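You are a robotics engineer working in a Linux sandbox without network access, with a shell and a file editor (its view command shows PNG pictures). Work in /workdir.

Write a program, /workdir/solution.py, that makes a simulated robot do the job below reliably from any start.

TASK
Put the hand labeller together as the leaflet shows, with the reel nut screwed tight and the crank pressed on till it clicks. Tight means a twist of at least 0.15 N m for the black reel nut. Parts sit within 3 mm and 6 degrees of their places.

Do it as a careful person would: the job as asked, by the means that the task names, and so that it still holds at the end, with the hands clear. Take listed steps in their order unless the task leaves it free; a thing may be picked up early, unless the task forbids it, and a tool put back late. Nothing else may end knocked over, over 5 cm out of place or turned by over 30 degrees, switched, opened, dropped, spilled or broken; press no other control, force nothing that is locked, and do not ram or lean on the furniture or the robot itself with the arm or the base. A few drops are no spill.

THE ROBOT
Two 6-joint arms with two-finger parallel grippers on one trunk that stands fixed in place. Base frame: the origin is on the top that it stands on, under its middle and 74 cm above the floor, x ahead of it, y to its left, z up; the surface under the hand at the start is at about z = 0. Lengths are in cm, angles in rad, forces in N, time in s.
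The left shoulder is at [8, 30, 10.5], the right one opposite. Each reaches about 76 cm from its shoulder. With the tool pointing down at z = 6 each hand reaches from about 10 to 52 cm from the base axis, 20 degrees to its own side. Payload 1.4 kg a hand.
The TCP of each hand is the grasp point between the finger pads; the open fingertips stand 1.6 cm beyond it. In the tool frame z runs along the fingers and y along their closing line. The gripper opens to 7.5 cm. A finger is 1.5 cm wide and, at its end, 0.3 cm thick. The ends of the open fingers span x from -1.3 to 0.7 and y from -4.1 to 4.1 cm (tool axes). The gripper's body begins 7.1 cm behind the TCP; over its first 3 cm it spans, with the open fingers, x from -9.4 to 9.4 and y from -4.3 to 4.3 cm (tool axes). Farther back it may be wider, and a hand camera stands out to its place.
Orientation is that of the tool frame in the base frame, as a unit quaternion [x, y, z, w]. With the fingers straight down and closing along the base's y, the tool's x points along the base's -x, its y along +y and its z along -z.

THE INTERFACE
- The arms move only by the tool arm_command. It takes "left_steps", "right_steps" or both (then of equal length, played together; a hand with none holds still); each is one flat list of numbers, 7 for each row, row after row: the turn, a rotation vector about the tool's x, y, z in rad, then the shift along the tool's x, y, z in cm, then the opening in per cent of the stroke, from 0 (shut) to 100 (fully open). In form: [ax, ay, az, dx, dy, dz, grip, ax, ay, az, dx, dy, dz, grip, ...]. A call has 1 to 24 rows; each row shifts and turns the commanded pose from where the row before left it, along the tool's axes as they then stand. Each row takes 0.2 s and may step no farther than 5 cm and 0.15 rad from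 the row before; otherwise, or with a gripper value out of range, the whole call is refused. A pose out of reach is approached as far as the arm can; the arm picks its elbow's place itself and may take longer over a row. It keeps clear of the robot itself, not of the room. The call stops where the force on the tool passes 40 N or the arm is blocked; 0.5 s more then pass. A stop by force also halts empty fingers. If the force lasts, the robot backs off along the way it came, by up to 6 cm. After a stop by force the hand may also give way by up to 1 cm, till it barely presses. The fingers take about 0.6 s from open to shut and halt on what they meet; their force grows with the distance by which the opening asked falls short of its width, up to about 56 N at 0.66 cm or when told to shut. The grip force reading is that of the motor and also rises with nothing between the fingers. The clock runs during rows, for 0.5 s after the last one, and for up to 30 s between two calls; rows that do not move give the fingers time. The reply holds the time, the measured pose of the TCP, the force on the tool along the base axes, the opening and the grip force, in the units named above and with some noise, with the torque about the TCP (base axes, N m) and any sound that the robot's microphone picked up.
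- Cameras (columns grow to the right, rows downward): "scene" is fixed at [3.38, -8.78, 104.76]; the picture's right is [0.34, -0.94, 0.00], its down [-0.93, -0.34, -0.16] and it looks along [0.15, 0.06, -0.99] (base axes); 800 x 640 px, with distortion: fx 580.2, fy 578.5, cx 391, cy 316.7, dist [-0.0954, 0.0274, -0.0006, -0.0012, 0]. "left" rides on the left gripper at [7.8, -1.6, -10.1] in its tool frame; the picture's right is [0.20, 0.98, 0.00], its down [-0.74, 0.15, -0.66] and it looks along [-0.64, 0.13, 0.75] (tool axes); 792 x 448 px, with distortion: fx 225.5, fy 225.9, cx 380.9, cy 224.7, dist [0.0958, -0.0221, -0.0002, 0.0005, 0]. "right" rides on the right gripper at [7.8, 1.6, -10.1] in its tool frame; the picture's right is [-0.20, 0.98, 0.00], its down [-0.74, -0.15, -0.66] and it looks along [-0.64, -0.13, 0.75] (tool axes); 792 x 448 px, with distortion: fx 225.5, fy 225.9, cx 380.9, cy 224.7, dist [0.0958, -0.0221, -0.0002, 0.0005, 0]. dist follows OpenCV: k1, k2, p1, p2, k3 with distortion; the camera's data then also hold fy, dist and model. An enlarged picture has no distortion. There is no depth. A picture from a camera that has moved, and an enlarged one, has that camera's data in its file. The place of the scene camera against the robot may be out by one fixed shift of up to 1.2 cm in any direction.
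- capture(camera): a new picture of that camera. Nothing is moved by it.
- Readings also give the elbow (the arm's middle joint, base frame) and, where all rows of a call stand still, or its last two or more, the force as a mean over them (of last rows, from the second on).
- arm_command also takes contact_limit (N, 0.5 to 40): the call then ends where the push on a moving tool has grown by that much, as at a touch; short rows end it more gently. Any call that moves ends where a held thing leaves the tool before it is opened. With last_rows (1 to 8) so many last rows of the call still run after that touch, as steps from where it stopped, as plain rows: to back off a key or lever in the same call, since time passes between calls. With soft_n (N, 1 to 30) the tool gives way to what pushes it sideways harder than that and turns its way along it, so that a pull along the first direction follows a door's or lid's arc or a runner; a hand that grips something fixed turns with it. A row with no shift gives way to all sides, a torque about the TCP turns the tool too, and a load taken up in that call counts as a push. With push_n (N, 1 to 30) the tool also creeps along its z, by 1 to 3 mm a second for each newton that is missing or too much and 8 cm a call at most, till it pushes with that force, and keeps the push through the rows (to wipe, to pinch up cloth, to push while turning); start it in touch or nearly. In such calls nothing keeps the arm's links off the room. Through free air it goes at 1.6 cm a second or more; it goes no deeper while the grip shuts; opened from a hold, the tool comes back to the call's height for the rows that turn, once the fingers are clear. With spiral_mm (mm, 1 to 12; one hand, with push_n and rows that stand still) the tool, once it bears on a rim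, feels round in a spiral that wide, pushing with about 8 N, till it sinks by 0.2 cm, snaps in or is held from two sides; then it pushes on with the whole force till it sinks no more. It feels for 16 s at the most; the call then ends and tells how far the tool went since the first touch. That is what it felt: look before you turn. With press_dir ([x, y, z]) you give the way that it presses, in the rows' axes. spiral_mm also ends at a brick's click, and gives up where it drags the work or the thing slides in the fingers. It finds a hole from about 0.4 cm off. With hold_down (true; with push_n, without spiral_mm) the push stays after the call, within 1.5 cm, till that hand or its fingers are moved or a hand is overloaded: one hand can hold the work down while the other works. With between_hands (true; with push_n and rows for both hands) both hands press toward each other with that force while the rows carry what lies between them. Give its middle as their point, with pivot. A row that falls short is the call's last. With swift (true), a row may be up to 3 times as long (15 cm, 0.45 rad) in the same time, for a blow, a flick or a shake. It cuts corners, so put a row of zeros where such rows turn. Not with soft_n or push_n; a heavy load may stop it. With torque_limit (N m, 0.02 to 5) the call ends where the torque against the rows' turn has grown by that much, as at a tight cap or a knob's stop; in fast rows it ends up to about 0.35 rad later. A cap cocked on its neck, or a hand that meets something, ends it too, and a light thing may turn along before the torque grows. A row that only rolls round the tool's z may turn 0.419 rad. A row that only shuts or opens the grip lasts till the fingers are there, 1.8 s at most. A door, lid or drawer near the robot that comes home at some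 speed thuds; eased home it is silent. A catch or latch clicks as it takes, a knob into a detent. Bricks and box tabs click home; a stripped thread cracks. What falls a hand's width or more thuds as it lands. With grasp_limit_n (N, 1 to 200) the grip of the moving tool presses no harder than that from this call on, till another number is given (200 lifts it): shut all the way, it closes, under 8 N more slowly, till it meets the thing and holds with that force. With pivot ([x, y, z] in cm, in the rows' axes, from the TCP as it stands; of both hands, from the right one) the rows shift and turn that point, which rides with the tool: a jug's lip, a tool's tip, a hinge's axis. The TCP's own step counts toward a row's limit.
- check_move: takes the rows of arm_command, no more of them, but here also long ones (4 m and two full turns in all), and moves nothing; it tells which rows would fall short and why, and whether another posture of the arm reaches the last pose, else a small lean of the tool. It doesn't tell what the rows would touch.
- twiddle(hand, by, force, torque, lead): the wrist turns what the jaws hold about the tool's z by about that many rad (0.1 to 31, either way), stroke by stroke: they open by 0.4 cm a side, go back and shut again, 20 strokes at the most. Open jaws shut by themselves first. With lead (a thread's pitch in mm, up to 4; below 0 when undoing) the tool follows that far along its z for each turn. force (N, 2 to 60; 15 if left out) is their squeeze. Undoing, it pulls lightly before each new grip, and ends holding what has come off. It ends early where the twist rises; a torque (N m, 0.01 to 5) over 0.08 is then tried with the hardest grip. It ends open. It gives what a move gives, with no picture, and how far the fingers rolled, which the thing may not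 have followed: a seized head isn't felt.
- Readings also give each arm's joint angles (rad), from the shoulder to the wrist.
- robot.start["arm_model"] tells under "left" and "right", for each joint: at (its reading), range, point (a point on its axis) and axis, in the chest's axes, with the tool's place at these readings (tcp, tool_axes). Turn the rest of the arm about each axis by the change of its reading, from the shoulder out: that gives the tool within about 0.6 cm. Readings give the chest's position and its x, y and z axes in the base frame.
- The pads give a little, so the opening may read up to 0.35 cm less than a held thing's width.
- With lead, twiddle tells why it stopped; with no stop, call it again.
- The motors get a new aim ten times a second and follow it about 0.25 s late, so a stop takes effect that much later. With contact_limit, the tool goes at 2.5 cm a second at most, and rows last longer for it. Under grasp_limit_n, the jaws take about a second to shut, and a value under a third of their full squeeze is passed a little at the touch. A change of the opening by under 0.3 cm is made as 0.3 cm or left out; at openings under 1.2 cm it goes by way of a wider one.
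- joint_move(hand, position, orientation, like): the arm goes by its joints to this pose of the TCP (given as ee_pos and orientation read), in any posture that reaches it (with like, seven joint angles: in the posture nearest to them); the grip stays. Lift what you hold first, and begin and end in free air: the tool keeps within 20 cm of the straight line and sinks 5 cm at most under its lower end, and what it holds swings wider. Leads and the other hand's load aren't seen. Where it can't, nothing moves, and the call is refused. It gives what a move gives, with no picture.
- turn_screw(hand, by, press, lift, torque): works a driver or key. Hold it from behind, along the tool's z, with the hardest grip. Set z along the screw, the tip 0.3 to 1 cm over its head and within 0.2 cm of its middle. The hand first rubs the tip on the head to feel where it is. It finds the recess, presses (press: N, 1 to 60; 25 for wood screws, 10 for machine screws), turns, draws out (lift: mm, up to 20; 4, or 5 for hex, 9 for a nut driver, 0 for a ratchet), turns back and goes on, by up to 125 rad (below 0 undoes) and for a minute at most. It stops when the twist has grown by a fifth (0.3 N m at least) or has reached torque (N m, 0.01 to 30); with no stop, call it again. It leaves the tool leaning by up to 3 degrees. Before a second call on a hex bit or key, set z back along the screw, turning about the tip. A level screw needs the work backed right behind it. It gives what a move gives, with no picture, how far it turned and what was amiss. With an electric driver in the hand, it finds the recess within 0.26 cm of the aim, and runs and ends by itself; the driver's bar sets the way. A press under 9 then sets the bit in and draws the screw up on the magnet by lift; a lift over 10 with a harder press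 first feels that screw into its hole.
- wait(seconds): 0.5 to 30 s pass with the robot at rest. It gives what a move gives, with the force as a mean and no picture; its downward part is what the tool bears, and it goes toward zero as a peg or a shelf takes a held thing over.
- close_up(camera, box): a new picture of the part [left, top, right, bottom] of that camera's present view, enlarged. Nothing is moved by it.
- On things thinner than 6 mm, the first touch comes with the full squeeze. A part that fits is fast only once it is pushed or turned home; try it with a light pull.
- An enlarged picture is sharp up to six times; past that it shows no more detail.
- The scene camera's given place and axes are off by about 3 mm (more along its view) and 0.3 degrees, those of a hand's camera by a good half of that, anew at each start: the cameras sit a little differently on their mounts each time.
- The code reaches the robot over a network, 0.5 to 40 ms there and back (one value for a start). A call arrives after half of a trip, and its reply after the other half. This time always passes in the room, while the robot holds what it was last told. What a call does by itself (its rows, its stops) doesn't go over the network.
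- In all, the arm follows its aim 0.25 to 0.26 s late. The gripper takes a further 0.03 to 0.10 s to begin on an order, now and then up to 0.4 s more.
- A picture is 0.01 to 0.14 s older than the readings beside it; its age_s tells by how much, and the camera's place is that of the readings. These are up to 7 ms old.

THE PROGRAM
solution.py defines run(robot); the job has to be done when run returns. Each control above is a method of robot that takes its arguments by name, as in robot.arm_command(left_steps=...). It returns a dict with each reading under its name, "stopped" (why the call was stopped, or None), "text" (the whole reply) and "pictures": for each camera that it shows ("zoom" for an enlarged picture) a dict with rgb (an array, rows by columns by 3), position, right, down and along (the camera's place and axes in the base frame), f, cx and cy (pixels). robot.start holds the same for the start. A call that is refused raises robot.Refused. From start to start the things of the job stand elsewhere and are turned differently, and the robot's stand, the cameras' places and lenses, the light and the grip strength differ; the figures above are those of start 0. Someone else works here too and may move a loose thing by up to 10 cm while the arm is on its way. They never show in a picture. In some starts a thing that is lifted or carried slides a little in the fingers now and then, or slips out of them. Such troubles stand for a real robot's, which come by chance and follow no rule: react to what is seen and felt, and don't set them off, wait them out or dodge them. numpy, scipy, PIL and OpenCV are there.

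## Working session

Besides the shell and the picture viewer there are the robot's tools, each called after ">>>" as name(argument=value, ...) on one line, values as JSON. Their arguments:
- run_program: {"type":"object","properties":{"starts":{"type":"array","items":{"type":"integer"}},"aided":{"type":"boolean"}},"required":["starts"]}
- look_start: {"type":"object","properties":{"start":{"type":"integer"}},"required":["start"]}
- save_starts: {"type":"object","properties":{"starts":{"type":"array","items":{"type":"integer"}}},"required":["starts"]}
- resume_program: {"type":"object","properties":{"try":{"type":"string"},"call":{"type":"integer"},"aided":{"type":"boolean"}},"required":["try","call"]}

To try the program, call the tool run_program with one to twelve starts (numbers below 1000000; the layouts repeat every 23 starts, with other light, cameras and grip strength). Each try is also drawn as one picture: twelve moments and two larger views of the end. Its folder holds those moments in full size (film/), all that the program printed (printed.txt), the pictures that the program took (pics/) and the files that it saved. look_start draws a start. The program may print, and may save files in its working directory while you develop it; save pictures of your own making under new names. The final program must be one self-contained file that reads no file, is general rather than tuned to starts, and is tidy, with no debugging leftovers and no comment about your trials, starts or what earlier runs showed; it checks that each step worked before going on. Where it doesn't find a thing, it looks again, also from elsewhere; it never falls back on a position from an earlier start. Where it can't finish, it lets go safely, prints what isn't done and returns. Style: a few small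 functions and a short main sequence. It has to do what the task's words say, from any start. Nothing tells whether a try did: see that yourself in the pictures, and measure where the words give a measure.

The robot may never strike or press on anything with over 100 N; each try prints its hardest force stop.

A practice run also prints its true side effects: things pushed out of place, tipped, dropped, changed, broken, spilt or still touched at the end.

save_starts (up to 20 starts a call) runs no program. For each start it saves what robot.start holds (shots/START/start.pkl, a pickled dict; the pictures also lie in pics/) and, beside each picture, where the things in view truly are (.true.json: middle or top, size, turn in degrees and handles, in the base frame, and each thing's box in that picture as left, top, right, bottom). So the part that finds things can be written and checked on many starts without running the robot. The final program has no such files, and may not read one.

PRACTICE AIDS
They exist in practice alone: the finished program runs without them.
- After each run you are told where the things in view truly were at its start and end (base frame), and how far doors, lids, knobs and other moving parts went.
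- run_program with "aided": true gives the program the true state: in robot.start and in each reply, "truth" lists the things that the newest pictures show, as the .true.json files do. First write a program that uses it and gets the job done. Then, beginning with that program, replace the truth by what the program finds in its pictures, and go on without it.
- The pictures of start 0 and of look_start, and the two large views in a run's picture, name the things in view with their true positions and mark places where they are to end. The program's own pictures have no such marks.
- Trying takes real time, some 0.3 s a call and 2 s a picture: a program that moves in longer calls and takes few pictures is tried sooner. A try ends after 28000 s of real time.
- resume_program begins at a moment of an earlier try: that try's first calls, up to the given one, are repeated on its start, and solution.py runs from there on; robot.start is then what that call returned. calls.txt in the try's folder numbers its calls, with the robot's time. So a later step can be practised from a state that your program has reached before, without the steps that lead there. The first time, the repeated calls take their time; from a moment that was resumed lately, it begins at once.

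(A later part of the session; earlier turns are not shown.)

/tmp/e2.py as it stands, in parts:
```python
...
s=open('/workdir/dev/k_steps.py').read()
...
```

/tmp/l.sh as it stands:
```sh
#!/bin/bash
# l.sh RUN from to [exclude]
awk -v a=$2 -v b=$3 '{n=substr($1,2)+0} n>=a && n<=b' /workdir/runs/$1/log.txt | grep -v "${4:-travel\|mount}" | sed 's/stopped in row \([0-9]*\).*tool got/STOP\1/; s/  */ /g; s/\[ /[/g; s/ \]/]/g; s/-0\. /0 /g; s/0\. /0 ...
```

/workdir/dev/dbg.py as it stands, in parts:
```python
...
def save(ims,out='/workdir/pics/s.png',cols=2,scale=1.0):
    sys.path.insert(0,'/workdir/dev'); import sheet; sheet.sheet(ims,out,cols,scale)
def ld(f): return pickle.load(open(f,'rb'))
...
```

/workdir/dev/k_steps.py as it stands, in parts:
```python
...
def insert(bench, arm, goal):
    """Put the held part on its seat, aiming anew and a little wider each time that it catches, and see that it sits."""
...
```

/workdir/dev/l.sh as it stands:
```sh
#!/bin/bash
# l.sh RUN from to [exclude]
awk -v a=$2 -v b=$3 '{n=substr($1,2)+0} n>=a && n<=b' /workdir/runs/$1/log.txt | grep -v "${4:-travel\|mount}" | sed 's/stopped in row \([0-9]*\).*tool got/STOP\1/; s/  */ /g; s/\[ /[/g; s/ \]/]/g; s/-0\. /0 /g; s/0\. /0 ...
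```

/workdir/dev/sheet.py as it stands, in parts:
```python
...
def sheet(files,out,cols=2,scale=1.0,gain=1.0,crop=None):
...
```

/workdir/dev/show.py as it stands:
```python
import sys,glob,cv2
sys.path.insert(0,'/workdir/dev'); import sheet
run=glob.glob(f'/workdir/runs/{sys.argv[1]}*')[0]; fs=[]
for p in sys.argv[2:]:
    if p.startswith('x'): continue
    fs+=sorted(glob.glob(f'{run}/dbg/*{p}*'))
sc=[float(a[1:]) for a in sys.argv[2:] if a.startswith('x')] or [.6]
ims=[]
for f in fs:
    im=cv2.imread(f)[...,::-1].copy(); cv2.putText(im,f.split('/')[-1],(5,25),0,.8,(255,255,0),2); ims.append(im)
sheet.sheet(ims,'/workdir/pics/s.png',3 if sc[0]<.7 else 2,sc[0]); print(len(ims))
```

```bash
cd /workdir; /tmp/l.sh 025_start0 0 9999 | grep -i "crank\|TROUBLE\|leaflet" | head -60; echo; /tmp/l.sh 025_start5 0 9999 "mount" | grep -B4 -A4 TROUBLE
```

```text
[3 t8] leaflet [1.9 27.35 -0.07] [0.5 -0.1 -0.6] 0.76
[44 t63] search crank 0.47 [27.29 -29.52 1.55] [106.3 19. 23.9] err[0.34 -0.28 0.08] tilt 114
[431 t619] inspect crank 0.67 [27.12 -29.34 1.67] [112.8 17.2 23.]
[431 t619] measure crank flat 0.20 free 0.10 seen 129 [27.1 -29.63 1.22] free-flat [0.26 0.07 -0.07 -0.32 -0.28 2.25] err[0.19 -0.34 -0.03] tilt 113
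[431 t619] measure crank flat 0.20 free 0.26 seen 126 [27.18 -29.56 1.19] free-flat [0.19 0.03 -0.07 0 0.11 0.43] err[0.26 -0.3 -0.06] tilt 113
[437 t636] search crank 0.38 None None
[444 t644] search crank 0.38 None None
[451 t653] search crank 0.38 None None
[458 t663] search crank 0.42 [35.52 -27.53 1.63] [5.5 125.6 -123.5] err[4.38 0.66 0.33] tilt 113
[463 t674] inspect crank 0.69 [27.08 -29.43 1.75] [113.8 16.8 23.4]
[463 t674] measure crank flat 0.16 free 0.01 seen 7 [26.59 -28.27 1.19] free-flat [0.4 0.07 -0.06 0.27 -0.27 2.14] err[-0.38 0.87 -0.05] tilt 113
[463 t674] measure crank flat 0.26 free 0.19 seen 68 [35.72 -27.91 1.06] free-flat [0.02 -0.06 0 -0.18 0.3 0.68] err[4.57 0.3 -0.19] tilt 113
[469 t692] search crank 0.38 None None
[477 t706] search crank 0.38 None None
[484 t718] search crank 0.38 None None
[490 t730] search crank 0.38 None None
[496 t734] search crank 0.38 None None
[503 t747] search crank 0.38 None None
[510 t756] search crank 0.40 [1.38 29.44 1.13] [-81.8 -55.1 52.] err[-29.22 62. -0.12] tilt 113
[515 t771] inspect crank 0.41 [3.31 36.78 3.16] [103.8 -55.4 -86.7]
[515 t771] measure crank flat 0.24 free 0.05 seen 86 [3.51 37.8 1.17] free-flat [0.56 -0.12 0.07 -0.56 -0.37 3.92] err[-27.91 66.28 -0.07] tilt 113
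[515 t771] measure crank flat 0.07 free 0.13 seen 118 [2.01 29.45 1.33] free-flat [0.01 -0.08 0.06 0.64 0.07 0.15] err[-28.64 61.99 0.03] tilt 113
[521 t790] search crank 0.38 None None
[526 t790] search crank 0.25 None None
[533 t809] search crank 0.38 None None
[538 t809] search crank 0.31 [7.97 55.98 1.97] [85.2 -96.4 43.] err[-21.81 83.57 1.25] tilt 113
[544 t868] inspect crank 0.07 [10.64 53.07 1.19] [33.6 -113.2 -107.9]
[544 t868] measure crank flat 0.04 free 0.05 seen 107 [10.45 53.01 1.16] free-flat [0.06 -0.02 0 0.28 0.11 0.15] err[-21.5 83.93 -0.08] tilt 113
[544 t868] measure crank flat 0.03 free 0.03 seen 99 [7.93 56.12 1.19] free-flat [-0.3 -1.45 0.01 0.07 -0.14 0.84] err[-21.63 83.68 -0.05] tilt 113
[551 t888] search crank 0.38 None None
[556 t888] search crank 0.25 None None
[563 t911] search crank 0.25 None None
[569 t945] search crank 0.40 [31.42 -6.2 5.43] [-0.9 -89. -78.4] err[-0.12 24.48 5.83] tilt 113
[574 t982] inspect crank 0.33 [22.36 -5.26 3.46] [70.7 66.5 71.6]
[574 t982] measure crank flat 0.06 free 0.14 seen 93 [22.94 -6.07 4.38] free-flat [0.07 -0.1 -0.04 -0.68 0.13 0.93] err[-4.41 25.81 3.46] tilt 113
[574 t982] measure crank flat 0.05 free 0.06 seen 75 [31.87 -6.01 3.48] free-flat [-0.39 0.72 -0.06 -0.04 -0.2 2.07] err[-0.17 24.44 2.24] tilt 113
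[582 t1005] search crank 0.39 [27.97 -4.79 6.24] [-130.4 -71.9 -21.6] err[-0.5 27.75 4.29] tilt 113
[589 t1037] inspect crank 0.37 [34.87 -0.74 4.48] [3.6 -121.8 -1.6]
[589 t1037] measure crank flat 0.15 free 0.18 seen 21 [33.5 -0.09 3.47] free-flat [-1.51 0.05 -0.01 0.09 -0.72 3.03] err[1.47 29.73 2.23] tilt 113
[589 t1037] measure crank flat 0.06 free 0.05 seen 77 [28.63 -5.05 3.43] free-flat [-0.58 -1.07 0.02 -0.52 0.45 3.07] err[-0.43 27.78 2.19] tilt 113
[597 t1059] search crank 0.36 [-5.8 31.66 1.33] [92.2 -16.9 -1.7] err[-33.91 59.54 0.38] tilt 113
[603 t1096] inspect crank 0.0 [-6.78 31.15 1.18] [94. 0 0.]
[603 t1096] measure crank flat 0.07 free 0.06 seen 101 [-5.44 30.48 1.18] free-flat [0.01 0 -0.05 -0.26 -0.21 2.13] err[-32.99 58.77 -0.06] tilt 113
[603 t1096] measure crank flat 0.05 free 0.04 seen 105 [-5.71 31.43 1.19] free-flat [-0.02 -0.13 0.01 -0.07 0.12 0.25] err[-33.82 59.3 -0.05] tilt 113
[611 t1116] search crank 0.29 [6.21 -34.73 1.26] [90.3 -1.6 0.3] err[-21.47 -6.55 0.18] tilt 113
[615 t1145] inspect crank 0.35 [11.3 -34.62 1.04] [20.2 -66.4 -29.6]
[615 t1145] measure crank flat 0.00 free 0.00 seen 0 [11.68 -33.51 1.19] free-flat [-0.95 0.33 -0.01 -0.26 -1.23 0.14] err[-19.4 -5.37 -0.04] tilt 113
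[615 t1145] measure crank flat 0.00 free 0.00 seen 0 [5.74 -34.7 1.19] free-flat [-0.03 -0.08 0.07 -0.09 0.01 0.12] err[-22.13 -6.68 -0.05] tilt 113
[621 t1162] search crank 0.43 [24.76 5.79 3.29] [60.7 3.3 42.1] err[-2.54 35.45 3.73] tilt 113
[627 t1226] inspect crank 0.26 [28.53 8.17 5.3] [56.9 24.2 -74.4]
[627 t1226] measure crank flat 0.03 free 0.08 seen 35 [27.58 9.83 2.3] free-flat [0.91 -0.32 -0.01 0.06 0.91 6.38] err[-1.51 38.31 3.2] tilt 113
[627 t1226] measure crank flat 0.02 free 0.06 seen 104 [24.21 5.85 3.49] free-flat [-0.31 -0.53 0.04 0.39 0.3 -0.08] err[-2.67 35.21 2.25] tilt 113
[633 t1240] search crank 0.25 None None
[638 t1256] search crank 0.25 None None
[638 t1256] TROUBLE the crank isn't to be found
[650 t1265] search crank 0.47 [27.31 -29.54 1.53] [104.9 18.8 22.8] err[0.35 -0.33 0.08] tilt 113
[655 t1280] inspect crank 0.64 [27.12 -29.34 1.59] [112.1 17. 23.2]
[655 t1280] measure crank flat 0.04 free 0.09 seen 12 [26.46 -29.87 1.17] free-flat [0.27 0.1 0 0.2 -0.09 1.89] err[-0.51 -0.73 -0.07] tilt 113
[655 t1280] measure crank flat 0.17 free 0.74 seen 22 [27.09 -29.37 1.6] free-flat [0.35 0 -0.07 -0.1 0.17 0.38] err[0.11 -0.16 0.02] tilt 113
[656 t1280] plan crank cost 17.8 right lean 110 grip 5.7 HALT [22.75 -20 1.98] [0 131.6 122.8] tilt 9

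[566 t820] measure crank flat 0.28 free 0.48 seen 124 [48.47 -19.41 1.92] free-flat [-0.14 0.23 0.05 0.16 -0.06 0.63] err[-0.08 0.11 -0.3] tilt 97
[573 t826] measure crank flat 0.25 free 0.60 seen 127 [48.6 -19.46 1.9] free-flat [-0.13 0.22 0.06 0.23 -0.06 0.62] err[0.06 0.08 -0.3] tilt 97
[576 t829] gripped 5.6 34.0 [0 0.01 0 0.01 -0.15 -0.01]
[578 t831] load plain 0.31 free 0.65 seen 106 w 5.6 plain [0.01 0 -0.01 0.02 -0.03 -0.] free [-0.02 -0.02 -0.01 -0.03 -0.01 -0.41] err[0 0.03 0.] tilt 96
[578 t831] TROUBLE there is no clear way for the arm
[582 t836] travel right 0 [-0.1 -0.1 1.8 1.3 0 0.]
[585 t841] base [33.11 8.04 1.12] [0.6 -0.4 -89.9] 0.63
[586 t841] travel right 0 [1.4 0.78 1.12 1.53 0.05 -0.17]
[588 t847] load plain 0.58 free 0.57 seen 90 w 5.6 plain [0 0 0 0 0 0.] free [-0.02 -0.02 -0.01 0.09 0 -0.13] err[0.11 -0.13 0.03] tilt 94
```

```bash
cd /workdir && /tmp/l.sh 025_start9 0 9999 "travel\|mount\|0.38 None\|0.25 None" 170 | grep -i "plate\|TROUBLE\|gripped" | head -70
```

```text
[52 t61] plate 0.64 [-0.01 -0.01 0.] [0 0 0.3] err[0.15 -0.17 0.] tilt 0
[66 t87] gripped 1.71 30.5 [0 0 0 0.14 0.02 0.01]
[152 t164] gripped 1.71 30.4 [0 0 0 0 -0.02 -0.02]
[170 t192] gripped 1.71 30.1 [0.01 0 0 0.14 -0.02 0.02]
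[202 t235] gripped 4.35 30.0 [0 0 0 -0.07 -0.02 0.03]
[216 t251] plan peel plate cost 1.4 left lean 10 grip 0.3 seat tilt 10
[218 t255] measure peel plate flat 0.66 free 0.47 seen 68 [40.86 6.88 0.77] free-flat [0.03 -0.14 0.01 0.76 -0.26 0.11] err[-0.14 -0.12 -0.03] tilt 0
[220 t257] measure peel plate flat 0.31 free 0.29 seen 76 [41.28 6.85 0.8] free-flat [0.05 0.01 0.01 -0.04 0.15 -0.02] err[0.28 -0.15 0.] tilt 0
[220 t257] TROUBLE the peel plate isn't where it was
[229 t266] plate 0.64 [-0.01 -0.01 0.] [0.1 -0.1 0.4] err[0.15 -0.17 0.] tilt 0
[233 t266] search peel plate 0.43 [14.53 -10.21 0.16] [1.5 -1.6 -89.8] err[-26.53 -17.21 -0.64] tilt 0
[239 t282] inspect peel plate 0.57 [14.82 -9.86 0.67] [9.6 -35.2 91.7]
[239 t282] measure peel plate flat 0.06 free 0.10 seen 54 [14.05 -10.69 -0.] free-flat [0.54 -0.27 0.04 0.64 0.91 1.05] err[-26.95 -17.69 -0.8] tilt 0
[239 t282] measure peel plate flat 0.06 free 0.19 seen 62 [14.63 -10.42 0.02] free-flat [-0.01 -0.18 -0.01 0.62 -0.19 0.02] err[-26.68 -17.4 -0.81] tilt 0
[243 t297] plate 0.64 [-0.01 -0.01 0.] [0 0 0.3] err[0.15 -0.17 0.] tilt 0
[247 t297] search peel plate 0.40 [14.85 -5.56 0.17] [5.7 -5.6 -89.5] err[-26.36 -12.56 -0.64] tilt 0
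[252 t310] inspect peel plate 0.59 [14.34 -7.36 2.07] [-86.2 69.3 47.]
[252 t310] measure peel plate flat 0.04 free 0.10 seen 85 [13.99 -7.28 0.18] free-flat [-0.01 1.3 -0.02 0.25 0.04 2.19] err[-26.54 -12.65 -2.32] tilt 0
[252 t310] measure peel plate flat 0.05 free 0.15 seen 79 [14.66 -5.6 -0.43] free-flat [-0.02 -0.16 0 0.4 -0.14 -0.43] err[-26.62 -12.56 -1.26] tilt 0
[257 t328] plate 0.64 [-0.01 -0.01 0.] [0 -0.1 0.3] err[0.15 -0.17 0.] tilt 0
[265 t335] plate 0.62 [-0.01 -0.01 0.] [0.1 0 0.4] err[0.15 -0.17 0.] tilt 0
[276 t343] search peel plate 0.58 [16.23 45.22 1.05] [44.4 100.1 77.8] err[-23.31 39.06 -1.67] tilt 0
[282 t362] inspect peel plate 0.53 [16.48 45.44 3.36] [-167.8 2.3 -38.8]
[282 t362] measure peel plate flat 0.06 free 0.11 seen 70 [16.65 45.64 4.2] free-flat [0.13 -0.5 -0.04 -0.39 -0.04 -0.6] err[-24.36 38.64 0.] tilt 0
[282 t362] measure peel plate flat 0.06 free 0.06 seen 67 [16.35 44.86 0.14] free-flat [-0.24 -0.01 0.02 -0.16 0.62 0.82] err[-23.18 38.72 -2.37] tilt 0
[334 t439] plate 0.63 [-0.02 -0.01 0.] [0 0.1 0.4] err[0.15 -0.17 0.] tilt 0
[338 t439] search peel plate 0.47 [14.51 -8.49 0.16] [-1.4 -1.3 90.1] err[-26.54 -15.49 -0.64] tilt 0
[342 t450] inspect peel plate 0.76 [14.82 -7.49 0.73] [-9.2 -40.8 92.1]
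[342 t450] measure peel plate flat 0.06 free 0.08 seen 81 [13.55 -8.25 -0.07] free-flat [0.32 -0.55 0.08 1.28 1.04 0.77] err[-27.46 -15.26 -0.87] tilt 0
[342 t450] measure peel plate flat 0.06 free 0.14 seen 82 [14.17 -8.56 -0.26] free-flat [-0.01 -0.14 0.02 -0.45 -0.08 -0.32] err[-27.07 -15.55 -1.08] tilt 0
[347 t468] plate 0.64 [-0.01 -0.01 0.] [0 0 0.3] err[0.15 -0.17 0.] tilt 0
[360 t483] plate 0.65 [-0.02 -0.01 -0.] [0 0 0.3] err[0.15 -0.17 -0.] tilt 0
[369 t483] search peel plate 0.43 [30.6 -12.71 1.05] [-4.1 -126.9 -124.6] err[-10.39 -18.01 -1.48] tilt 0
[375 t505] inspect peel plate 0.65 [29.1 -12.76 2.65] [-55.7 -107. -90.4]
[375 t505] measure peel plate flat 0.04 free 0.13 seen 22 [28.9 -12.87 3.81] free-flat [-0.06 0.77 0.05 0.46 -0.15 2.85] err[-12. -18.19 1.05] tilt 0
[375 t505] measure peel plate flat 0.03 free 0.12 seen 22 [30.45 -12.75 1.22] free-flat [-0.05 0.04 -0.03 -0.14 0.01 0.28] err[-10.49 -18.05 -1.36] tilt 0
[382 t521] search peel plate 0.57 [67.06 -15.32 0.64] [-84.2 3.9 31.1] err[25.59 -20.7 -1.65] tilt 0
[387 t541] inspect peel plate 0.49 [67.25 -13.36 0.14] [10 -18.4 -93.]
[387 t541] measure peel plate flat 0.00 free 0.00 seen 0 [66.75 -13.19 0.01] free-flat [-0.1 -0.32 -0.04 0.38 -0.14 0.29] err[25.75 -20.18 -0.79] tilt 0
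[387 t541] measure peel plate flat 0.00 free 0.00 seen 0 [67.29 -15.29 0.16] free-flat [0.11 0.42 -0.04 -0.04 -0.03 0.63] err[25.84 -20.65 -2.34] tilt 0
[394 t555] search peel plate 0.40 [37.31 38.57 3.65] [-149.1 34. -9.6] err[-3.32 32.27 -0.35] tilt 0
[400 t581] inspect peel plate 0.34 [37.01 38.76 0.74] [16.6 -17.8 -77.3]
[400 t581] measure peel plate flat 0.07 free 0.10 seen 13 [36.86 38.99 0.81] free-flat [0.06 -0.39 0 0.13 -0.14 0.14] err[-4.14 31.99 0.01] tilt 0
[400 t581] measure peel plate flat 0.00 free 0.00 seen 1 [37.88 39.46 4.2] free-flat [0.4 -0.33 0.13 -0.68 -0.61 -0.55] err[-3.12 32.46 0.] tilt 0
[406 t594] search peel plate 0.59 [39.85 37.42 4.04] [146.7 28.9 -30.5] err[-1.62 29.54 0.16] tilt 0
[411 t613] inspect peel plate 0.39 [38.17 34.93 2.81] [-131.7 33.8 -0.8]
[411 t613] measure peel plate flat 0.18 free 0.10 seen 54 [38.4 36.32 4.23] free-flat [0.74 -0.21 0.07 -0.16 -1.61 -1.14] err[-2.6 29.33 0.03] tilt 0
[411 t613] measure peel plate flat 0.15 free 0.04 seen 39 [39.32 36.58 4.15] free-flat [-0.64 0.29 0.12 0.47 1.7 0.07] err[-1.68 29.58 -0.05] tilt 0
[425 t640] search peel plate 0.68 [66.04 -38.41 1.44] [-93. 47.2 -8.6] err[25.94 -44.03 -1.48] tilt 0
[430 t667] inspect peel plate 0.65 [66.91 -37.58 3.25] [-87.1 -117.8 -81.2]
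[430 t667] measure peel plate flat 0.08 free 0.17 seen 66 [67.26 -37.94 2.7] free-flat [-0.03 0.97 -0.05 0.46 0.05 2.57] err[26.88 -43.64 -0.71] tilt 0
[430 t667] measure peel plate flat 0.07 free 0.10 seen 66 [66.03 -38.43 0.16] free-flat [0.01 0.4 0.04 0.18 0.09 1.32] err[26.05 -44.06 -2.34] tilt 0
[436 t678] search peel plate 0.53 [43.65 -14.41 3.25] [105.9 93.5 3.2] err[3.41 -22.16 -0.57] tilt 0
[441 t696] inspect peel plate 0.59 [45.11 -15.36 0.86] [-11.9 -10.4 89.3]
[441 t696] measure peel plate flat 0.09 free 0.54 seen 34 [45.23 -15.24 0.21] free-flat [-0.02 -0.24 0 0.93 0 -0.57] err[3.83 -22.21 -0.64] tilt 0
[441 t696] plan peel plate cost 1.4 right lean 10 grip 0.3 seat tilt 16
[444 t711] measure peel plate flat 0.14 free 0.52 seen 98 [45.24 -15.24 0.19] free-flat [-0.01 -0.26 -0.01 0.62 -0.07 -0.61] err[3.8 -22.23 -0.67] tilt 0
[446 t713] measure peel plate flat 0.07 free 0.23 seen 108 [45.23 -15.15 0.19] free-flat [-0.05 -0.26 -0.03 0.61 0.09 -0.62] err[3.79 -22.06 -0.67] tilt 0
[446 t713] TROUBLE the peel plate isn't where it was
[455 t722] plate 0.64 [-0.01 -0.01 0.] [0.1 -0.1 0.3] err[0.15 -0.17 0.] tilt 0
[461 t722] plate 0.64 [-0.01 -0.01 0.] [0 -0.1 0.4] err[0.15 -0.17 0.] tilt 0
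[465 t722] search peel plate 0.45 [14.57 -15.71 0.16] [-2.2 -2.2 90.1] err[-26.51 -22.71 -0.64] tilt 0
[470 t739] inspect peel plate 0.6 [14.88 -14.89 3.7] [113.3 113.6 -24.7]
[470 t739] measure peel plate flat 0.26 free 0.16 seen 55 [14.91 -15.62 3.38] free-flat [-0.36 0 0 0.01 0.61 0.1] err[-26.08 -22.63 -0.82] tilt 0
[470 t739] measure peel plate flat 0.25 free 0.25 seen 47 [14.93 -15.75 -0.02] free-flat [0.02 -0.01 0 0 0.13 0.05] err[-26.08 -22.75 -0.82] tilt 0
[475 t758] plate 0.64 [-0.01 -0.01 -0.] [0 0 0.3] err[0.15 -0.17 -0.] tilt 0
[479 t758] search peel plate 0.54 [-0.03 -26.79 0.23] [-10.3 4.7 -28.8] err[-40.82 -33.53 -0.6] tilt 0
[486 t778] inspect peel plate 0.39 [1.61 -27.99 1.86] [-113.6 19.6 30.4]
[486 t778] measure peel plate flat 0.00 free 0.00 seen 0 [3.02 -26.67 0.16] free-flat [-0.48 0.5 -0.01 0.14 0.2 4.27] err[-38.2 -31.98 -2.34] tilt 0
[486 t778] measure peel plate flat 0.23 free 0.00 seen 2 [0.28 -26.6 -0.01] free-flat [-0.15 0.12 -0.01 -0.42 0.02 0.22] err[-40.72 -33.6 -0.81] tilt 0
```

```bash
cd /workdir && python3 dev/show.py 025_start0 0431 0463 0655 x.6; /tmp/l.sh 025_start4 0 9999 "travel\|mount\|0.38 None\|0.25 None" 170 | grep -B22 -A3 "get there\|sit on" | grep -v "search\|base "
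```

```text
6
[69 t89] gripped 1.67 31.8 [0 0 0 -0.09 0.03 -0.06]
[71 t90] load plain 0.75 free 0.76 seen 62 w 1.67 plain [0 0 0 0.01 0.01 0.] free [0 0 0 0 0.01 0.01] err[-0.01 0.16 0.12] tilt 0
[74 t93] load plain 0.77 free 0.77 seen 40 w 1.67 plain [0 0 0 0.01 0 0.] free [0 0.01 0 0.01 0 0.] err[-0.07 0.14 0.04] tilt 0
[74 t93] sight right score 0.66 seen 1044 reach 0.5 chi 4 [-0.11 0 -0.01] [0.1 -0.1 0.2]
[77 t95] load plain 0.78 free 0.78 seen 45 w 1.67 plain [0 0 0 0.01 0.01 -0.] free [0 0 0 0.01 0.01 -0.] err[-0.01 0 -0.02] tilt 0
[77 t95] sight right score 0.67 seen 965 reach 0.5 chi 0 [0.03 0.03 -0.02] [0 -0.1 -0.]
[80 t100] down 8 False [0 0 0 0.01 -0.04 0.02] [-0.9, -0.4, 6.5]
[83 t102] on pin white roller 0.82 [0 -0.01 0 -0.02 0.02 0.12] err[-0.07 0.08 0.12] tilt 0
[83 t102] plan white roller cost 1.0 right lean 10 grip 1.8 seat tilt 11
[85 t105] measure white roller flat 0.81 free 0.82 seen 98 [29.67 -37.71 0.84] free-flat [0 0 0 0 0 0.01] err[-0.13 0.09 0.04] tilt 0
[87 t107] measure white roller flat 0.80 free 0.80 seen 110 [29.66 -37.67 0.84] free-flat [0 0 0 0 0 0.] err[-0.14 0.13 0.04] tilt 0
[89 t109] measure white roller flat 0.68 free 0.68 seen 125 [29.65 -37.73 0.84] free-flat [0 0 0 0 0 0.] err[-0.15 0.08 0.04] tilt 0
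[90 t111] gripped 1.71 32.3 [0.01 0 0 0.01 -0.13 -0.01]
[92 t112] load plain 0.78 free 0.80 seen 64 w 1.71 plain [0 0.01 0 0 0 -0.06] free [0 0 0 0.02 0 -0.1] err[-0.1 0.01 -0.03] tilt 0
[95 t116] load plain 0.72 free 0.74 seen 46 w 1.71 plain [0 0.01 0 0 0 -0.05] free [0 0.01 0 0.02 0 -0.09] err[0.1 0.03 0.03] tilt 0
[95 t116] sight right score 0.71 seen 1023 reach 0.5 chi 4 [0.08 0.1 -0.01] [-0.1 0.1 -0.1]
[98 t118] load plain 0.74 free 0.75 seen 51 w 1.71 plain [0 0.01 0 0 0 -0.05] free [0 0 0 0.02 0.01 -0.1] err[-0.08 0.11 0.02] tilt 0
[98 t118] sight right score 0.69 seen 893 reach 0.5 chi 2 [-0.08 -0.05 -0.] [-0.1 0 0.1]
[103 t124] down 8 False [0 0 0 0.01 0.03 0.01] [1.1, 0.9, 3.4]
[106 t127] on pin white roller 0.84 [0 0 0 -0.05 0.02 0.11] err[-0.04 0.01 0.11] tilt 0
[107 t127] plan orange nest cost 5.7 right lean 10 grip 4.4 seat tilt 8
[110 t134] measure orange nest flat 0.74 free 0.74 seen 174 [20.64 -33.86 0.74] free-flat [-0.01 -0.01 0 0.01 -0.01 0.01] err[-0.07 -0.06 -0.06] tilt 0
[117 t140] TROUBLE the arm doesn't get there
[163 t150] plan orange nest cost 7.7 right lean 0 grip 4.4 HALT [15. -12. 0.] [0 0 45.] tilt 0
[165 t158] measure orange nest flat 0.71 free 0.72 seen 183 [20.62 -33.72 0.66] free-flat [-0.01 0 0 0.01 0 -0.02] err[-0.08 0.09 -0.14] tilt 0
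--
[187 t189] measure orange nest flat 0.63 free 0.63 seen 207 [15.03 -11.73 -0.05] free-flat [0 0 0 0 0.01 -0.01] err[0.03 0.07 -0.05] tilt 0
[188 t191] gripped 4.33 30.6 [0 0 0 -0.12 -0.01 -0.01]
[190 t192] load plain 0.55 free 0.57 seen 172 w 4.33 plain [0 0 0 -0.09 -0.01 -0.02] free [0.02 0 0.01 -0.13 -0.03 0.02] err[-0.13 0.2 0.] tilt 0
[194 t199] load plain 0.70 free 0.71 seen 153 w 4.33 plain [0 -0.01 0 -0.08 0 -0.03] free [0.01 -0.01 0.01 -0.1 -0.01 -0.03] err[0 0.07 -0.17] tilt 0
[194 t199] sight right score 0.68 seen 1016 reach 2.2 chi 0 [-0.02 0.03 -0.02] [-0.1 0.1 -0.]
[197 t201] load plain 0.67 free 0.67 seen 159 w 4.33 plain [0 0 0.01 -0.08 -0.01 -0.03] free [0.01 -0.01 0.01 -0.09 -0.01 -0.04] err[-0.07 0.1 -0.17] tilt 1
[197 t201] sight right score 0.72 seen 916 reach 0.5 chi 2 [-0.06 -0.07 -0.03] [-0.1 0 0.1]
[200 t205] down 8 False [0 0 0 0.09 0.02 0.07] [0.6, -0.6, 1.7]
[203 t207] on pin orange nest 0.77 [0 -0.01 0.01 -0.01 0.06 -0.01] err[-0.09 0.06 -0.01] tilt 0
[203 t207] plan peel plate cost 1.8 right lean 0 grip 0.3 seat tilt 1
[205 t211] measure peel plate flat 0.76 free 0.77 seen 68 [45.91 -15.71 0.79] free-flat [0.03 -0.01 0 0.02 0.08 -0.01] err[0.01 -0.01 -0.01] tilt 0
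[207 t213] measure peel plate flat 0.56 free 0.61 seen 71 [45.82 -15.68 0.75] free-flat [0.01 0 0 0 -0.02 -0.14] err[-0.08 0.02 -0.05] tilt 0
[210 t216] measure peel plate flat 0.63 free 0.65 seen 76 [45.82 -15.69 0.7] free-flat [0.01 -0.01 0 0 -0.02 -0.13] err[-0.08 0 -0.1] tilt 0
[212 t218] gripped 0.23 54.1 [0 0.01 0 0.1 0 -0.11]
[214 t220] load plain 0.65 free 0.80 seen 57 w 0.23 plain [0 -0.01 0.02 -0.05 -0.01 -0.01] free [0 -0.01 0 -0.12 0 -0.12] err[-0.02 0.02 0.08] tilt 0
[218 t228] load plain 0.67 free 0.69 seen 57 w 0.23 plain [0 0 0 0 0.01 -0.] free [0 0.02 0 -0.03 0 0.08] err[-0.04 0.03 0.01] tilt 0
[218 t228] sight right score 0.70 seen 803 reach 0.5 chi 1 [0.03 0.02 0.01] [0 -0.2 -0.1]
[222 t230] load plain 0.70 free 0.35 seen 61 w 0.23 plain [0 0 0 0 0 0.] free [-0.01 -0.08 0.12 -0.44 0.02 0.05] err[-0.08 0.05 -0.01] tilt 0
[222 t230] sight right score 0.71 seen 749 reach 0.5 chi 1 [0.05 0 0.02] [0 -0.1 -0.1]
[226 t235] down 8 True [0 0 0 -0.02 0.02 0.87] [-0.9, 0.7, -0.7]
[227 t236] down 8 False [0 0 0 -0.04 0.07 0.05] [-1.1, 0.2, 1.1]
[230 t239] on pin peel plate 0.32 [0.01 0.02 0.05 0.04 -0.01 0.08] err[0.1 0.07 0.08] tilt 3
[230 t239] TROUBLE the peel plate doesn't sit on its place
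[239 t247] plate 0.24 [-0.04 -0.15 -0.01] [0.2 0.1 -0.2] err[17.02 -2.19 -1.51] tilt 3
[245 t247] plate 0.25 [-0.05 -0.15 -0.01] [0.1 0 -0.3] err[17.01 -2.18 -1.51] tilt 3
```

View /workdir/pics/s.png

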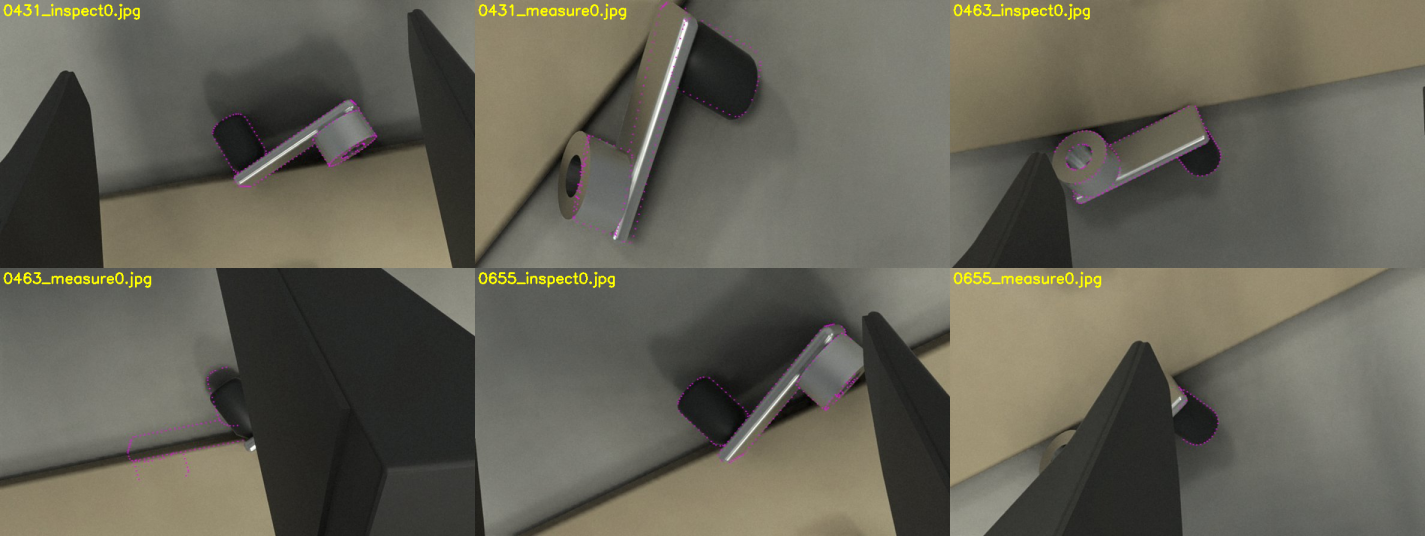

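```bash
cd /workdir && python3 - <<'E'
import sys,glob,cv2
sys.path.insert(0,'/workdir/dev'); import sheet
ims=[]
for run,tags in (('025_start4',['0207_m','0222_load','0230_pin']),('025_start9',['0218_m','0220_m','0444_m'])):
    for t in tags:
        f=sorted(glob.glob(f'runs/{run}/dbg/{t}*'))[0]; im=cv2.imread(f)[...,::-1].copy(); cv2.putText(im,f.split('/')[-1],(5,25),0,.8,(255,255,0),2); ims.append(im)
sheet.sheet(ims,'pics/s.png',3,.68)
E
sed -n '110,117p' runs/025_start4/raw.txt | cut -c1-330;  /tmp/l.sh 025_start4 0 9999 "travel\|mount\|0.38 None\|0.25 None" 170 | grep -B40 -A22 "go on" | grep "down\|nut\|eased" | cut -c1-150
```

```text
110 close_up {'camera': 'right', 'box': [300, 115, 463, 208]} 
111 arm_command {'right_steps': (5, [-0.01, 0.05, -0.01, -0.59, 0.37, 3.54], 79)} -> [21.12, -33.25, 8.61] F[-0.2, 1.1, 0.4] T[0.02, 0.01, 0.0] w5.89 g0.0 None ["right hand out of reach, approached as far as the arm can: row 1 (row 1: the arm would meet the robot's body; short by 0.3 cm and 0.0 rad)", "right joints allow a turn 
112 arm_command {'right_steps': (5, [-0.01, 0.05, -0.01, -0.43, 0.44, 3.56], 79)} -> [21.11, -33.25, 8.61] F[0.5, 0.4, 0.7] T[0.0, 0.0, 0.0] w5.89 g0.0 None ["right hand out of reach, approached as far as the arm can: row 1 (row 1: the arm would meet the robot's body; short by 0.4 cm and 0.0 rad)", "right joints allow a turn abo
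113 arm_command {'right_steps': (5, [-0.01, 0.05, -0.01, -0.42, 0.45, 3.56], 79)} -> [21.11, -33.25, 8.61] F[-0.4, 1.1, 0.2] T[-0.01, 0.03, -0.01] w5.89 g0.2 None ["right hand out of reach, approached as far as the arm can: row 1 (row 1: the arm would meet the robot's body; short by 0.4 cm and 0.0 rad)", "right joints allow a tu
114 arm_command {'right_steps': (5, [-0.0, 0.06, -0.01, -0.42, 0.44, 3.56], 79)} -> [21.11, -33.25, 8.6] F[0.5, 0.2, 1.0] T[-0.01, 0.05, 0.03] w5.89 g0.0 None ["right hand out of reach, approached as far as the arm can: row 1 (row 1: the arm would meet the robot's body; short by 0.4 cm and 0.0 rad)", "right joints allow a turn a
115 arm_command {'right_steps': (5, [-0.0, 0.06, -0.01, -0.42, 0.44, 3.55], 79)} -> [21.11, -33.25, 8.6] F[0.0, 0.2, 0.2] T[0.0, 0.03, 0.01] w5.89 g0.1 None ["right hand out of reach, approached as far as the arm can: row 1 (row 1: the arm would meet the robot's body; short by 0.4 cm and 0.0 rad)", "right joints allow a turn abo
116 arm_command {'right_steps': (5, [-0.0, 0.06, -0.01, -0.42, 0.44, 3.55], 79)} -> [21.11, -33.25, 8.6] F[0.7, 0.2, 0.6] T[0.0, -0.01, 0.0] w5.89 g0.1 None ["right hand out of reach, approached as far as the arm can: row 1 (row 1: the arm would meet the robot's body; short by 0.4 cm and 0.0 rad)", "right joints allow a turn abo
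117 arm_command {'right_steps': (5, [-0.0, 0.06, -0.01, -0.42, 0.44, 3.55], 79)} -> [21.11, -33.25, 8.6] F[0.5, 1.0, 1.0] T[0.01, 0.03, -0.01] w5.89 g0.2 None ["right hand out of reach, approached as far as the arm can: row 1 (row 1: the arm would meet the robot's body; short by 0.4 cm and 0.0 rad)", "right joints allow a turn a
[1338 t2534] down 8 True [0 0.01 0 0 0.05 0.52] [0.0, -1.1, 0.1]
[1339 t2535] down 8 True [0 0 0 -0.05 0.03 0.56] [-3.1, -2.0, -0.3]
[1345 t2540] down 8 True [0 0 0 -0.03 0.06 0.51] [0.8, -0.4, 0.5]
[1346 t2541] down 8 True [0 0.01 0 -0.09 0.11 0.55] [-2.8, -2.4, -0.8]
[1354 t2547] down 8 True [0 0 0 -0.13 0 0.45] [-1.8, -1.7, -0.2]
[1355 t2548] down 8 True [0 0 0 -0.14 0 0.44] [3.2, 1.6, 2.4]
[1365 t2556] down 8 True [0.01 0 0 -0.1 0.05 0.49] [0.4, -0.4, 1.5]
[1366 t2558] down 8 True [0 0 0.01 -0.09 0.01 0.49] [-1.4, -1.6, -1.2]
[1372 t2563] down 8 True [0.01 0 0 -0.06 0.02 0.5] [-3.1, -2.4, -1.7]
[1373 t2564] down 8 True [0.01 0 0 -0.1 0.06 0.48] [-0.7, -1.1, 0.6]
[1384 t2573] down 8 True [0.01 0 0 -0.11 0.04 0.52] [-3.3, -2.3, -0.9]
[1385 t2574] down 8 True [0.01 0 0 -0.12 0.06 0.46] [-0.6, 0.1, 1.8]
[1391 t2580] down 8 True [0 -0.01 0 0.05 -0.03 0.55] [-2.4, -2.3, -1.2]
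[1392 t2581] down 8 True [0.01 0 0 -0.07 0 0.52] [-1.7, -1.9, -1.2]
[1401 t2588] down 8 True [0 0 0 -0.14 -0.04 0.45] [-1.6, -1.9, -0.5]
[1402 t2590] down 8 True [0 0.01 0 -0.18 0 0.43] [1.5, 0.2, 2.0]
[1412 t2598] down 8 True [0.01 0 0 0 0.04 0.52] [-3.1, -2.6, -1.5]
[1413 t2599] down 8 True [0.01 0 0 0.01 0.06 0.53] [-3.1, -2.1, -0.9]
[1413 t2599] TROUBLE the black nut doesn't go on
[1431 t2616] down 8 True [0.01 0 0 -0.02 0.09 0.51] [-1.2, -1.9, -0.3]
[1432 t2617] down 8 True [0.01 0 0 -0.04 0.1 0.52] [-1.7, -1.2, -0.7]
[1440 t2623] down 8 True [0 0 0 -0.06 0.06 0.58] [-2.7, -3.0, -1.1]
[1441 t2624] down 8 True [0.01 0 0 -0.06 0.11 0.53] [-0.8, -1.2, -0.2]
[1447 t2629] down 8 True [0 0 0 -0.06 -0.04 0.48] [-2.5, -0.6, -1.0]
[1448 t2631] down 8 True [0.01 0 0 -0.07 0.04 0.51] [-3.1, -2.5, -1.0]
[1454 t2635] down 8 True [0 0 0 -0.06 0.05 0.57] [-2.4, -2.1, -1.4]
[1455 t2637] down 8 True [0 0 0 0.03 0.07 0.52] [-2.0, -1.3, -1.7]
[1463 t2643] down 8 True [0.01 0 0 -0.13 0.04 0.5] [-1.1, -1.7, -0.3]
```

View /workdir/pics/s.png

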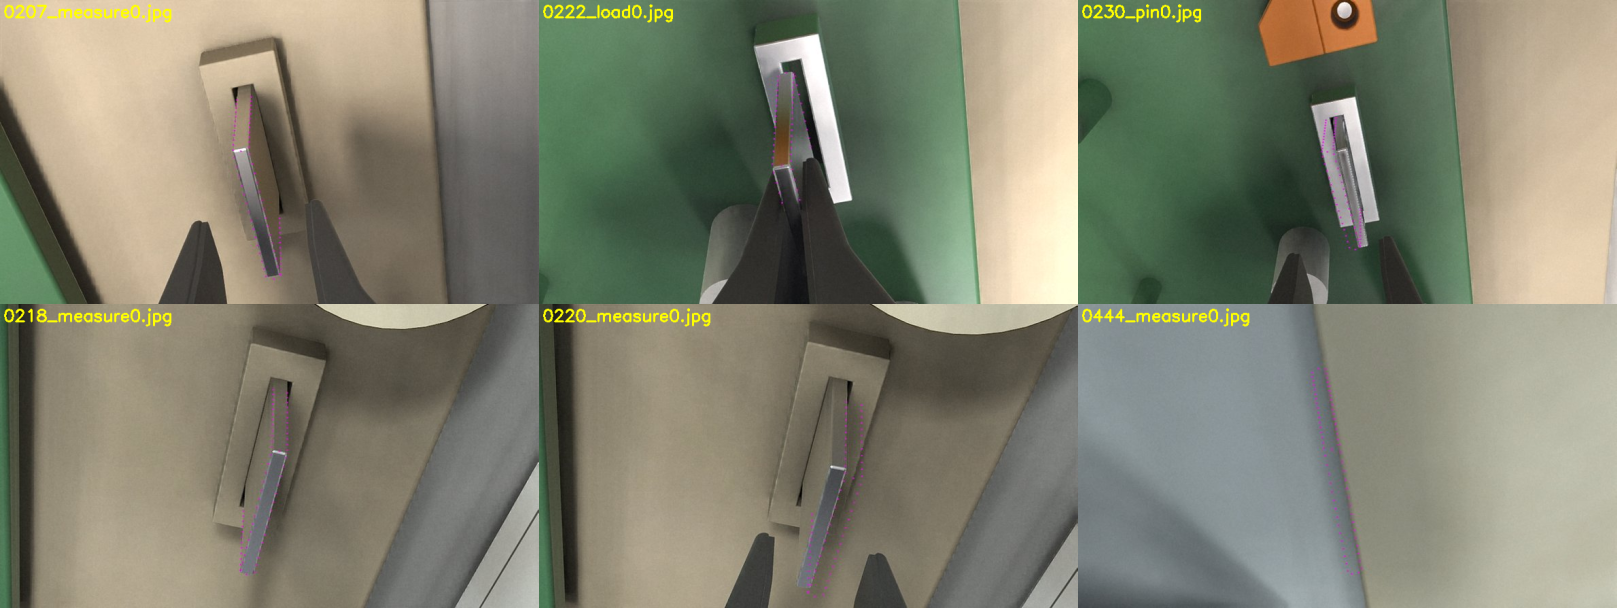

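```bash
cd /workdir && /tmp/l.sh 025_start4 1270 1345 "travel\|mount" 175 | cut -c1-175; echo ...; /tmp/l.sh 025_start4 1463 1640 "travel\|mount\|sight\|load" 150 | awk 'NR<4||NR>12' | head -40; python3 dev/show.py 025_start4 1335_load 1342_load 1398_load  x.68
```

```text
[1275 t2453] down 8 False [0 -0.01 0 -0.03 0.08 0.06] [2.3, -1.4, 1.9]
[1278 t2456] on pin label roll 0.78 [0 0 0 -0.11 0.08 0.1] err[-0.09 0 0.1] tilt 0
[1278 t2456] plan red cover cost 1.6 left lean 10 grip 2.4 seat tilt 11
[1280 t2459] measure red cover flat 0.79 free 0.79 seen 174 [24.41 20.66 0.89] free-flat [0 0 0 0 0 0.] err[0.2 0.06 0.09] tilt 0
[1283 t2461] measure red cover flat 0.80 free 0.80 seen 166 [24.38 20.59 0.86] free-flat [0 0 0 0 0 0.] err[0.17 -0.01 0.06] tilt 0
[1285 t2463] measure red cover flat 0.78 free 0.78 seen 161 [24.37 20.59 0.85] free-flat [0 0 0 0 0 -0.] err[0.16 -0.01 0.05] tilt 0
[1286 t2465] gripped 2.28 32.5 [0 0 -0.01 0.05 0.1 0.14]
[1288 t2467] load plain 0.77 free 0.77 seen 141 w 2.28 plain [0 -0.01 0 -0.07 -0.02 -0.06] free [0 0 0 -0.07 -0.02 -0.07] err[0.07 0.04 0.05] tilt 0
[1291 t2470] load plain 0.76 free 0.76 seen 140 w 2.28 plain [0 0 0 -0.06 -0.01 -0.07] free [0 0 0 -0.06 -0.02 -0.09] err[0.03 0.04 0.06] tilt 0
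[1291 t2470] sight left score 0.66 seen 1337 reach 0.5 chi 2 [0.02 0.08 -0.] [0.1 -0.1 0.]
[1294 t2472] load plain 0.76 free 0.76 seen 140 w 2.28 plain [0 0 0 -0.06 -0.02 -0.07] free [0 0 0 -0.06 -0.02 -0.09] err[-0.05 0 0.08] tilt 0
[1294 t2472] sight left score 0.66 seen 1213 reach 0.5 chi 1 [0.07 0.01 0.02] [0.1 -0.1 -0.1]
[1297 t2477] down 8 False [0 -0.01 0 0.09 0.03 0.05] [3.1, -3.1, 4.9]
[1300 t2480] on pin red cover 0.78 [0 0 0 0.07 0.05 0.06] err[0.02 0.06 0.06] tilt 0
[1303 t2480] plan black nut cost 9.4 right lean 20 grip 2.6 HALT [15. -3. 0.] [0 0 0.] tilt 22
[1306 t2496] measure black nut flat 0.64 free 0.64 seen 113 [49.56 -7.42 0.82] free-flat [0.01 0.01 0 -0.09 0.03 0.08] err[0.16 -0.12 -0.03] tilt 0
[1309 t2498] measure black nut flat 0.66 free 0.58 seen 128 [49.47 -7.34 0.72] free-flat [0.01 0.01 0 -0.11 0.04 0.09] err[0.07 -0.04 -0.13] tilt 0
[1311 t2500] measure black nut flat 0.62 free 0.64 seen 140 [49.45 -7.28 0.75] free-flat [0 0 0 -0.07 0.02 0.04] err[0.05 0.02 -0.1] tilt 0
[1312 t2502] gripped 2.47 31.6 [0 0 0 -0.02 0.02 -0.11]
[1314 t2504] load plain 0.56 free 0.58 seen 95 w 2.47 plain [0 0 0 0.06 -0.01 0.03] free [0 0.01 0 0.11 0 -0.03] err[0.16 -0.09 -0.04] tilt 0
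[1316 t2508] load plain 0.55 free 0.55 seen 95 w 2.47 plain [0 0 0 0.06 -0.01 0.03] free [0 0.01 0 0.09 0 -0.] err[0.06 0.15 0.02] tilt 0
[1318 t2511] down 6 True [0 0 0.01 -0.07 0.02 0.04] [-0.4, -0.5, 0.7]
[1320 t2513] plan black nut cost 2.0 right lean 0 grip 2.6 seat tilt 0
[1322 t2515] measure black nut flat 0.56 free 0.59 seen 103 [14.99 -3.06 0.02] free-flat [0 0 0 0 -0.01 0.02] err[-0.01 0.14 -0.03] tilt 0
[1324 t2517] measure black nut flat 0.51 free 0.53 seen 120 [14.97 -3.06 0.] free-flat [0 0.02 0 -0.06 -0.06 0.11] err[-0.04 0.14 -0.05] tilt 0
[1326 t2519] measure black nut flat 0.56 free 0.57 seen 136 [14.99 -3.05 -0.02] free-flat [0 0.01 0 -0.04 -0.03 0.05] err[-0.02 0.14 -0.07] tilt 0
[1327 t2521] gripped 2.47 32.2 [-0.01 0 0 0.03 0.04 -0.02]
[1329 t2523] load plain 0.52 free 0.54 seen 89 w 2.47 plain [0 -0.01 0 -0.09 -0.02 -0.1] free [-0.01 -0.04 0 -0.21 -0.03 0.01] err[0 0.2 -0.11] tilt 0
[1332 t2528] load plain 0.60 free 0.61 seen 88 w 2.47 plain [0 -0.01 0 -0.09 -0.01 -0.1] free [0 -0.04 0 -0.22 -0.03 0.02] err[0.05 -0.09 -0.2] tilt 1
[1332 t2528] sight right score 0.64 seen 1013 reach 0.5 chi 5 [-0.07 0.1 -0.03] [0 0.4 0.1]
[1335 t2530] load plain 0.60 free 0.61 seen 89 w 2.47 plain [0 -0.01 0 -0.09 -0.02 -0.1] free [-0.01 -0.04 0 -0.2 -0.03 0.] err[0.07 0 -0.2] tilt 1
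[1335 t2530] sight right score 0.65 seen 945 reach 0.5 chi 3 [-0.08 0.02 -0.04] [0 0.3 0.]
[1338 t2534] down 8 True [0 0.01 0 0 0.05 0.52] [0.0, -1.1, 0.1]
[1339 t2535] down 8 True [0 0 0 -0.05 0.03 0.56] [-3.1, -2.0, -0.3]
[1342 t2536] load plain 0.61 free 0.60 seen 89 w 2.47 plain [0 -0.01 0 -0.09 -0.02 -0.1] free [-0.01 -0.04 0 -0.2 -0.03 0.] err[-0.08 0.04 -0.18] tilt 2
[1342 t2536] sight right score 0.64 seen 938 reach 0.5 chi 4 [-0.09 0 -0.03] [0.1 0.1 0.3]
[1345 t2540] down 8 True [0 0 0 -0.03 0.06 0.51] [0.8, -0.4, 0.5]
...
[1463 t2643] down 8 True [0.01 0 0 -0.13 0.04 0.5] [-1.1, -1.7, -0.3]
[1464 t2644] down 8 True [0.01 0 0.01 -0.13 0.05 0.51] [0.0, -1.0, 0.8]
[1471 t2650] down 8 True [0.01 0 0 -0.02 0.08 0.5] [-2.6, -2.5, -0.8]
[1506 t2693] on pin black nut 0.63 [0 0 0 0.04 0.01 -0.12] err[-0.01 0.02 0.05] tilt 0
[1511 t2702] stroke 1 None 2.43 2.62 [-0.4, -0.5, 0.3] [0.02, 0.0, 0.07]
[1515 t2709] on pin black nut 0.60 [0 0 0 -0.01 -0.01 -0.04] err[-0.02 0.01 0.01] tilt 0
[1519 t2718] stroke 2 None 2.43 2.62 [-2.6, -2.7, 0.2] [0.02, 0.04, 0.04]
[1523 t2725] on pin black nut 0.62 [0 0 0 -0.05 0.02 -0.06] err[-0.06 0.03 0.05] tilt 0
[1527 t2734] stroke 3 None 2.43 2.62 [-2.4, -2.7, 0.8] [0.15, -0.14, 0.05]
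[1531 t2741] on pin black nut 0.63 [0 0 0 0.03 0.03 -0.14] err[-0.03 0.06 -0.08] tilt 0
[1534 t2749] stroke 4 None 2.43 2.62 [-1.2, -3.4, 0.5] [0.06, 0.08, 0.0]
[1538 t2756] on pin black nut 0.62 [0 0 0 0.04 -0.04 0.01] err[0 0.03 0.03] tilt 0
[1543 t2765] stroke 5 None 2.43 2.62 [-1.0, -2.3, 0.0] [-0.21, 0.23, 0.05]
[1547 t2772] on pin black nut 0.61 [0 0 0 0.01 0.01 -0.07] err[0.01 0.03 -0.04] tilt 0
[1551 t2781] stroke 6 None 2.43 2.62 [-2.6, -3.9, 0.5] [0.12, -0.2, 0.01]
[1555 t2788] on pin black nut 0.58 [0 0 0 0 0 -0.05] err[0 0.03 0.01] tilt 0
[1560 t2798] stroke 7 None 2.43 2.62 [-4.4, -5.9, 0.2] [0.33, -0.2, 0.05]
[1564 t2805] on pin black nut 0.62 [0 0 0 0.01 -0.01 -0.02] err[0.01 0.02 -0.02] tilt 0
[1570 t2815] stroke 8 None 2.43 2.62 [-3.6, -4.1, 0.7] [0.22, -0.05, 0.01]
[1574 t2823] on pin black nut 0.62 [-0.01 0 0 -0.05 0 -0.03] err[-0.04 0.03 0.05] tilt 0
[1579 t2832] stroke 9 None 2.43 2.62 [1.9, 1.8, 5.9] [-0.24, 0.24, 0.07]
[1583 t2839] on pin black nut 0.61 [0 0 0 0.04 0.01 -0.09] err[0 0.04 -0.04] tilt 0
[1586 t2847] stroke 10 None 2.43 2.62 [1.2, 0.0, 1.7] [0.04, 0.22, 0.05]
[1590 t2854] on pin black nut 0.61 [0 0 0 0 -0.02 -0.06] err[0.01 0.02 -0.] tilt 0
[1594 t2863] stroke 11 None 2.43 2.62 [-2.8, -3.9, 0.3] [0.11, 0.07, 0.06]
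[1598 t2870] on pin black nut 0.65 [0 0 0 0 -0.02 -0.02] err[0 0.01 -0.02] tilt 0
[1603 t2879] stroke 12 None 2.43 2.61 [-3.0, -3.4, 0.2] [-0.19, 0.11, 0.03]
[1607 t2886] on pin black nut 0.64 [0 0 0 -0.02 0.04 -0.06] err[-0.02 0.05 0.01] tilt 0
[1611 t2895] stroke 13 None 2.43 2.62 [-3.5, -3.5, 0.3] [-0.11, -0.02, 0.04]
[1615 t2903] on pin black nut 0.64 [0 0 0 0.01 -0.02 -0.09] err[-0.01 0.03 -0.07] tilt 0
[1619 t2913] stroke 14 None 2.43 2.62 [-2.3, -4.8, 0.5] [0.11, 0.14, 0.29]
[1623 t2920] on pin black nut 0.66 [0 0 0 -0.02 0.01 0.05] err[-0.03 0.04 0.08] tilt 0
[1630 t2926] on pin black nut 0.68 [0 0 0 0.08 0.02 -0.08] err[0.05 0.05 -0.] tilt 0
[1635 t2932] plan blue spool cost 1.2 right lean 10 grip 2.2 seat tilt 10
[1637 t2936] measure blue spool flat 0.83 free 0.82 seen 183 [44.18 -39.58 0.84] free-flat [0 0 0 -0.01 0 0.01] err[-0.02 0.02 -0.01] tilt 0
[1639 t2938] measure blue spool flat 0.82 free 0.82 seen 179 [44.13 -39.59 0.83] free-flat [0 0 0 0 0 0.] err[-0.07 0.01 -0.02] tilt 0
2
```

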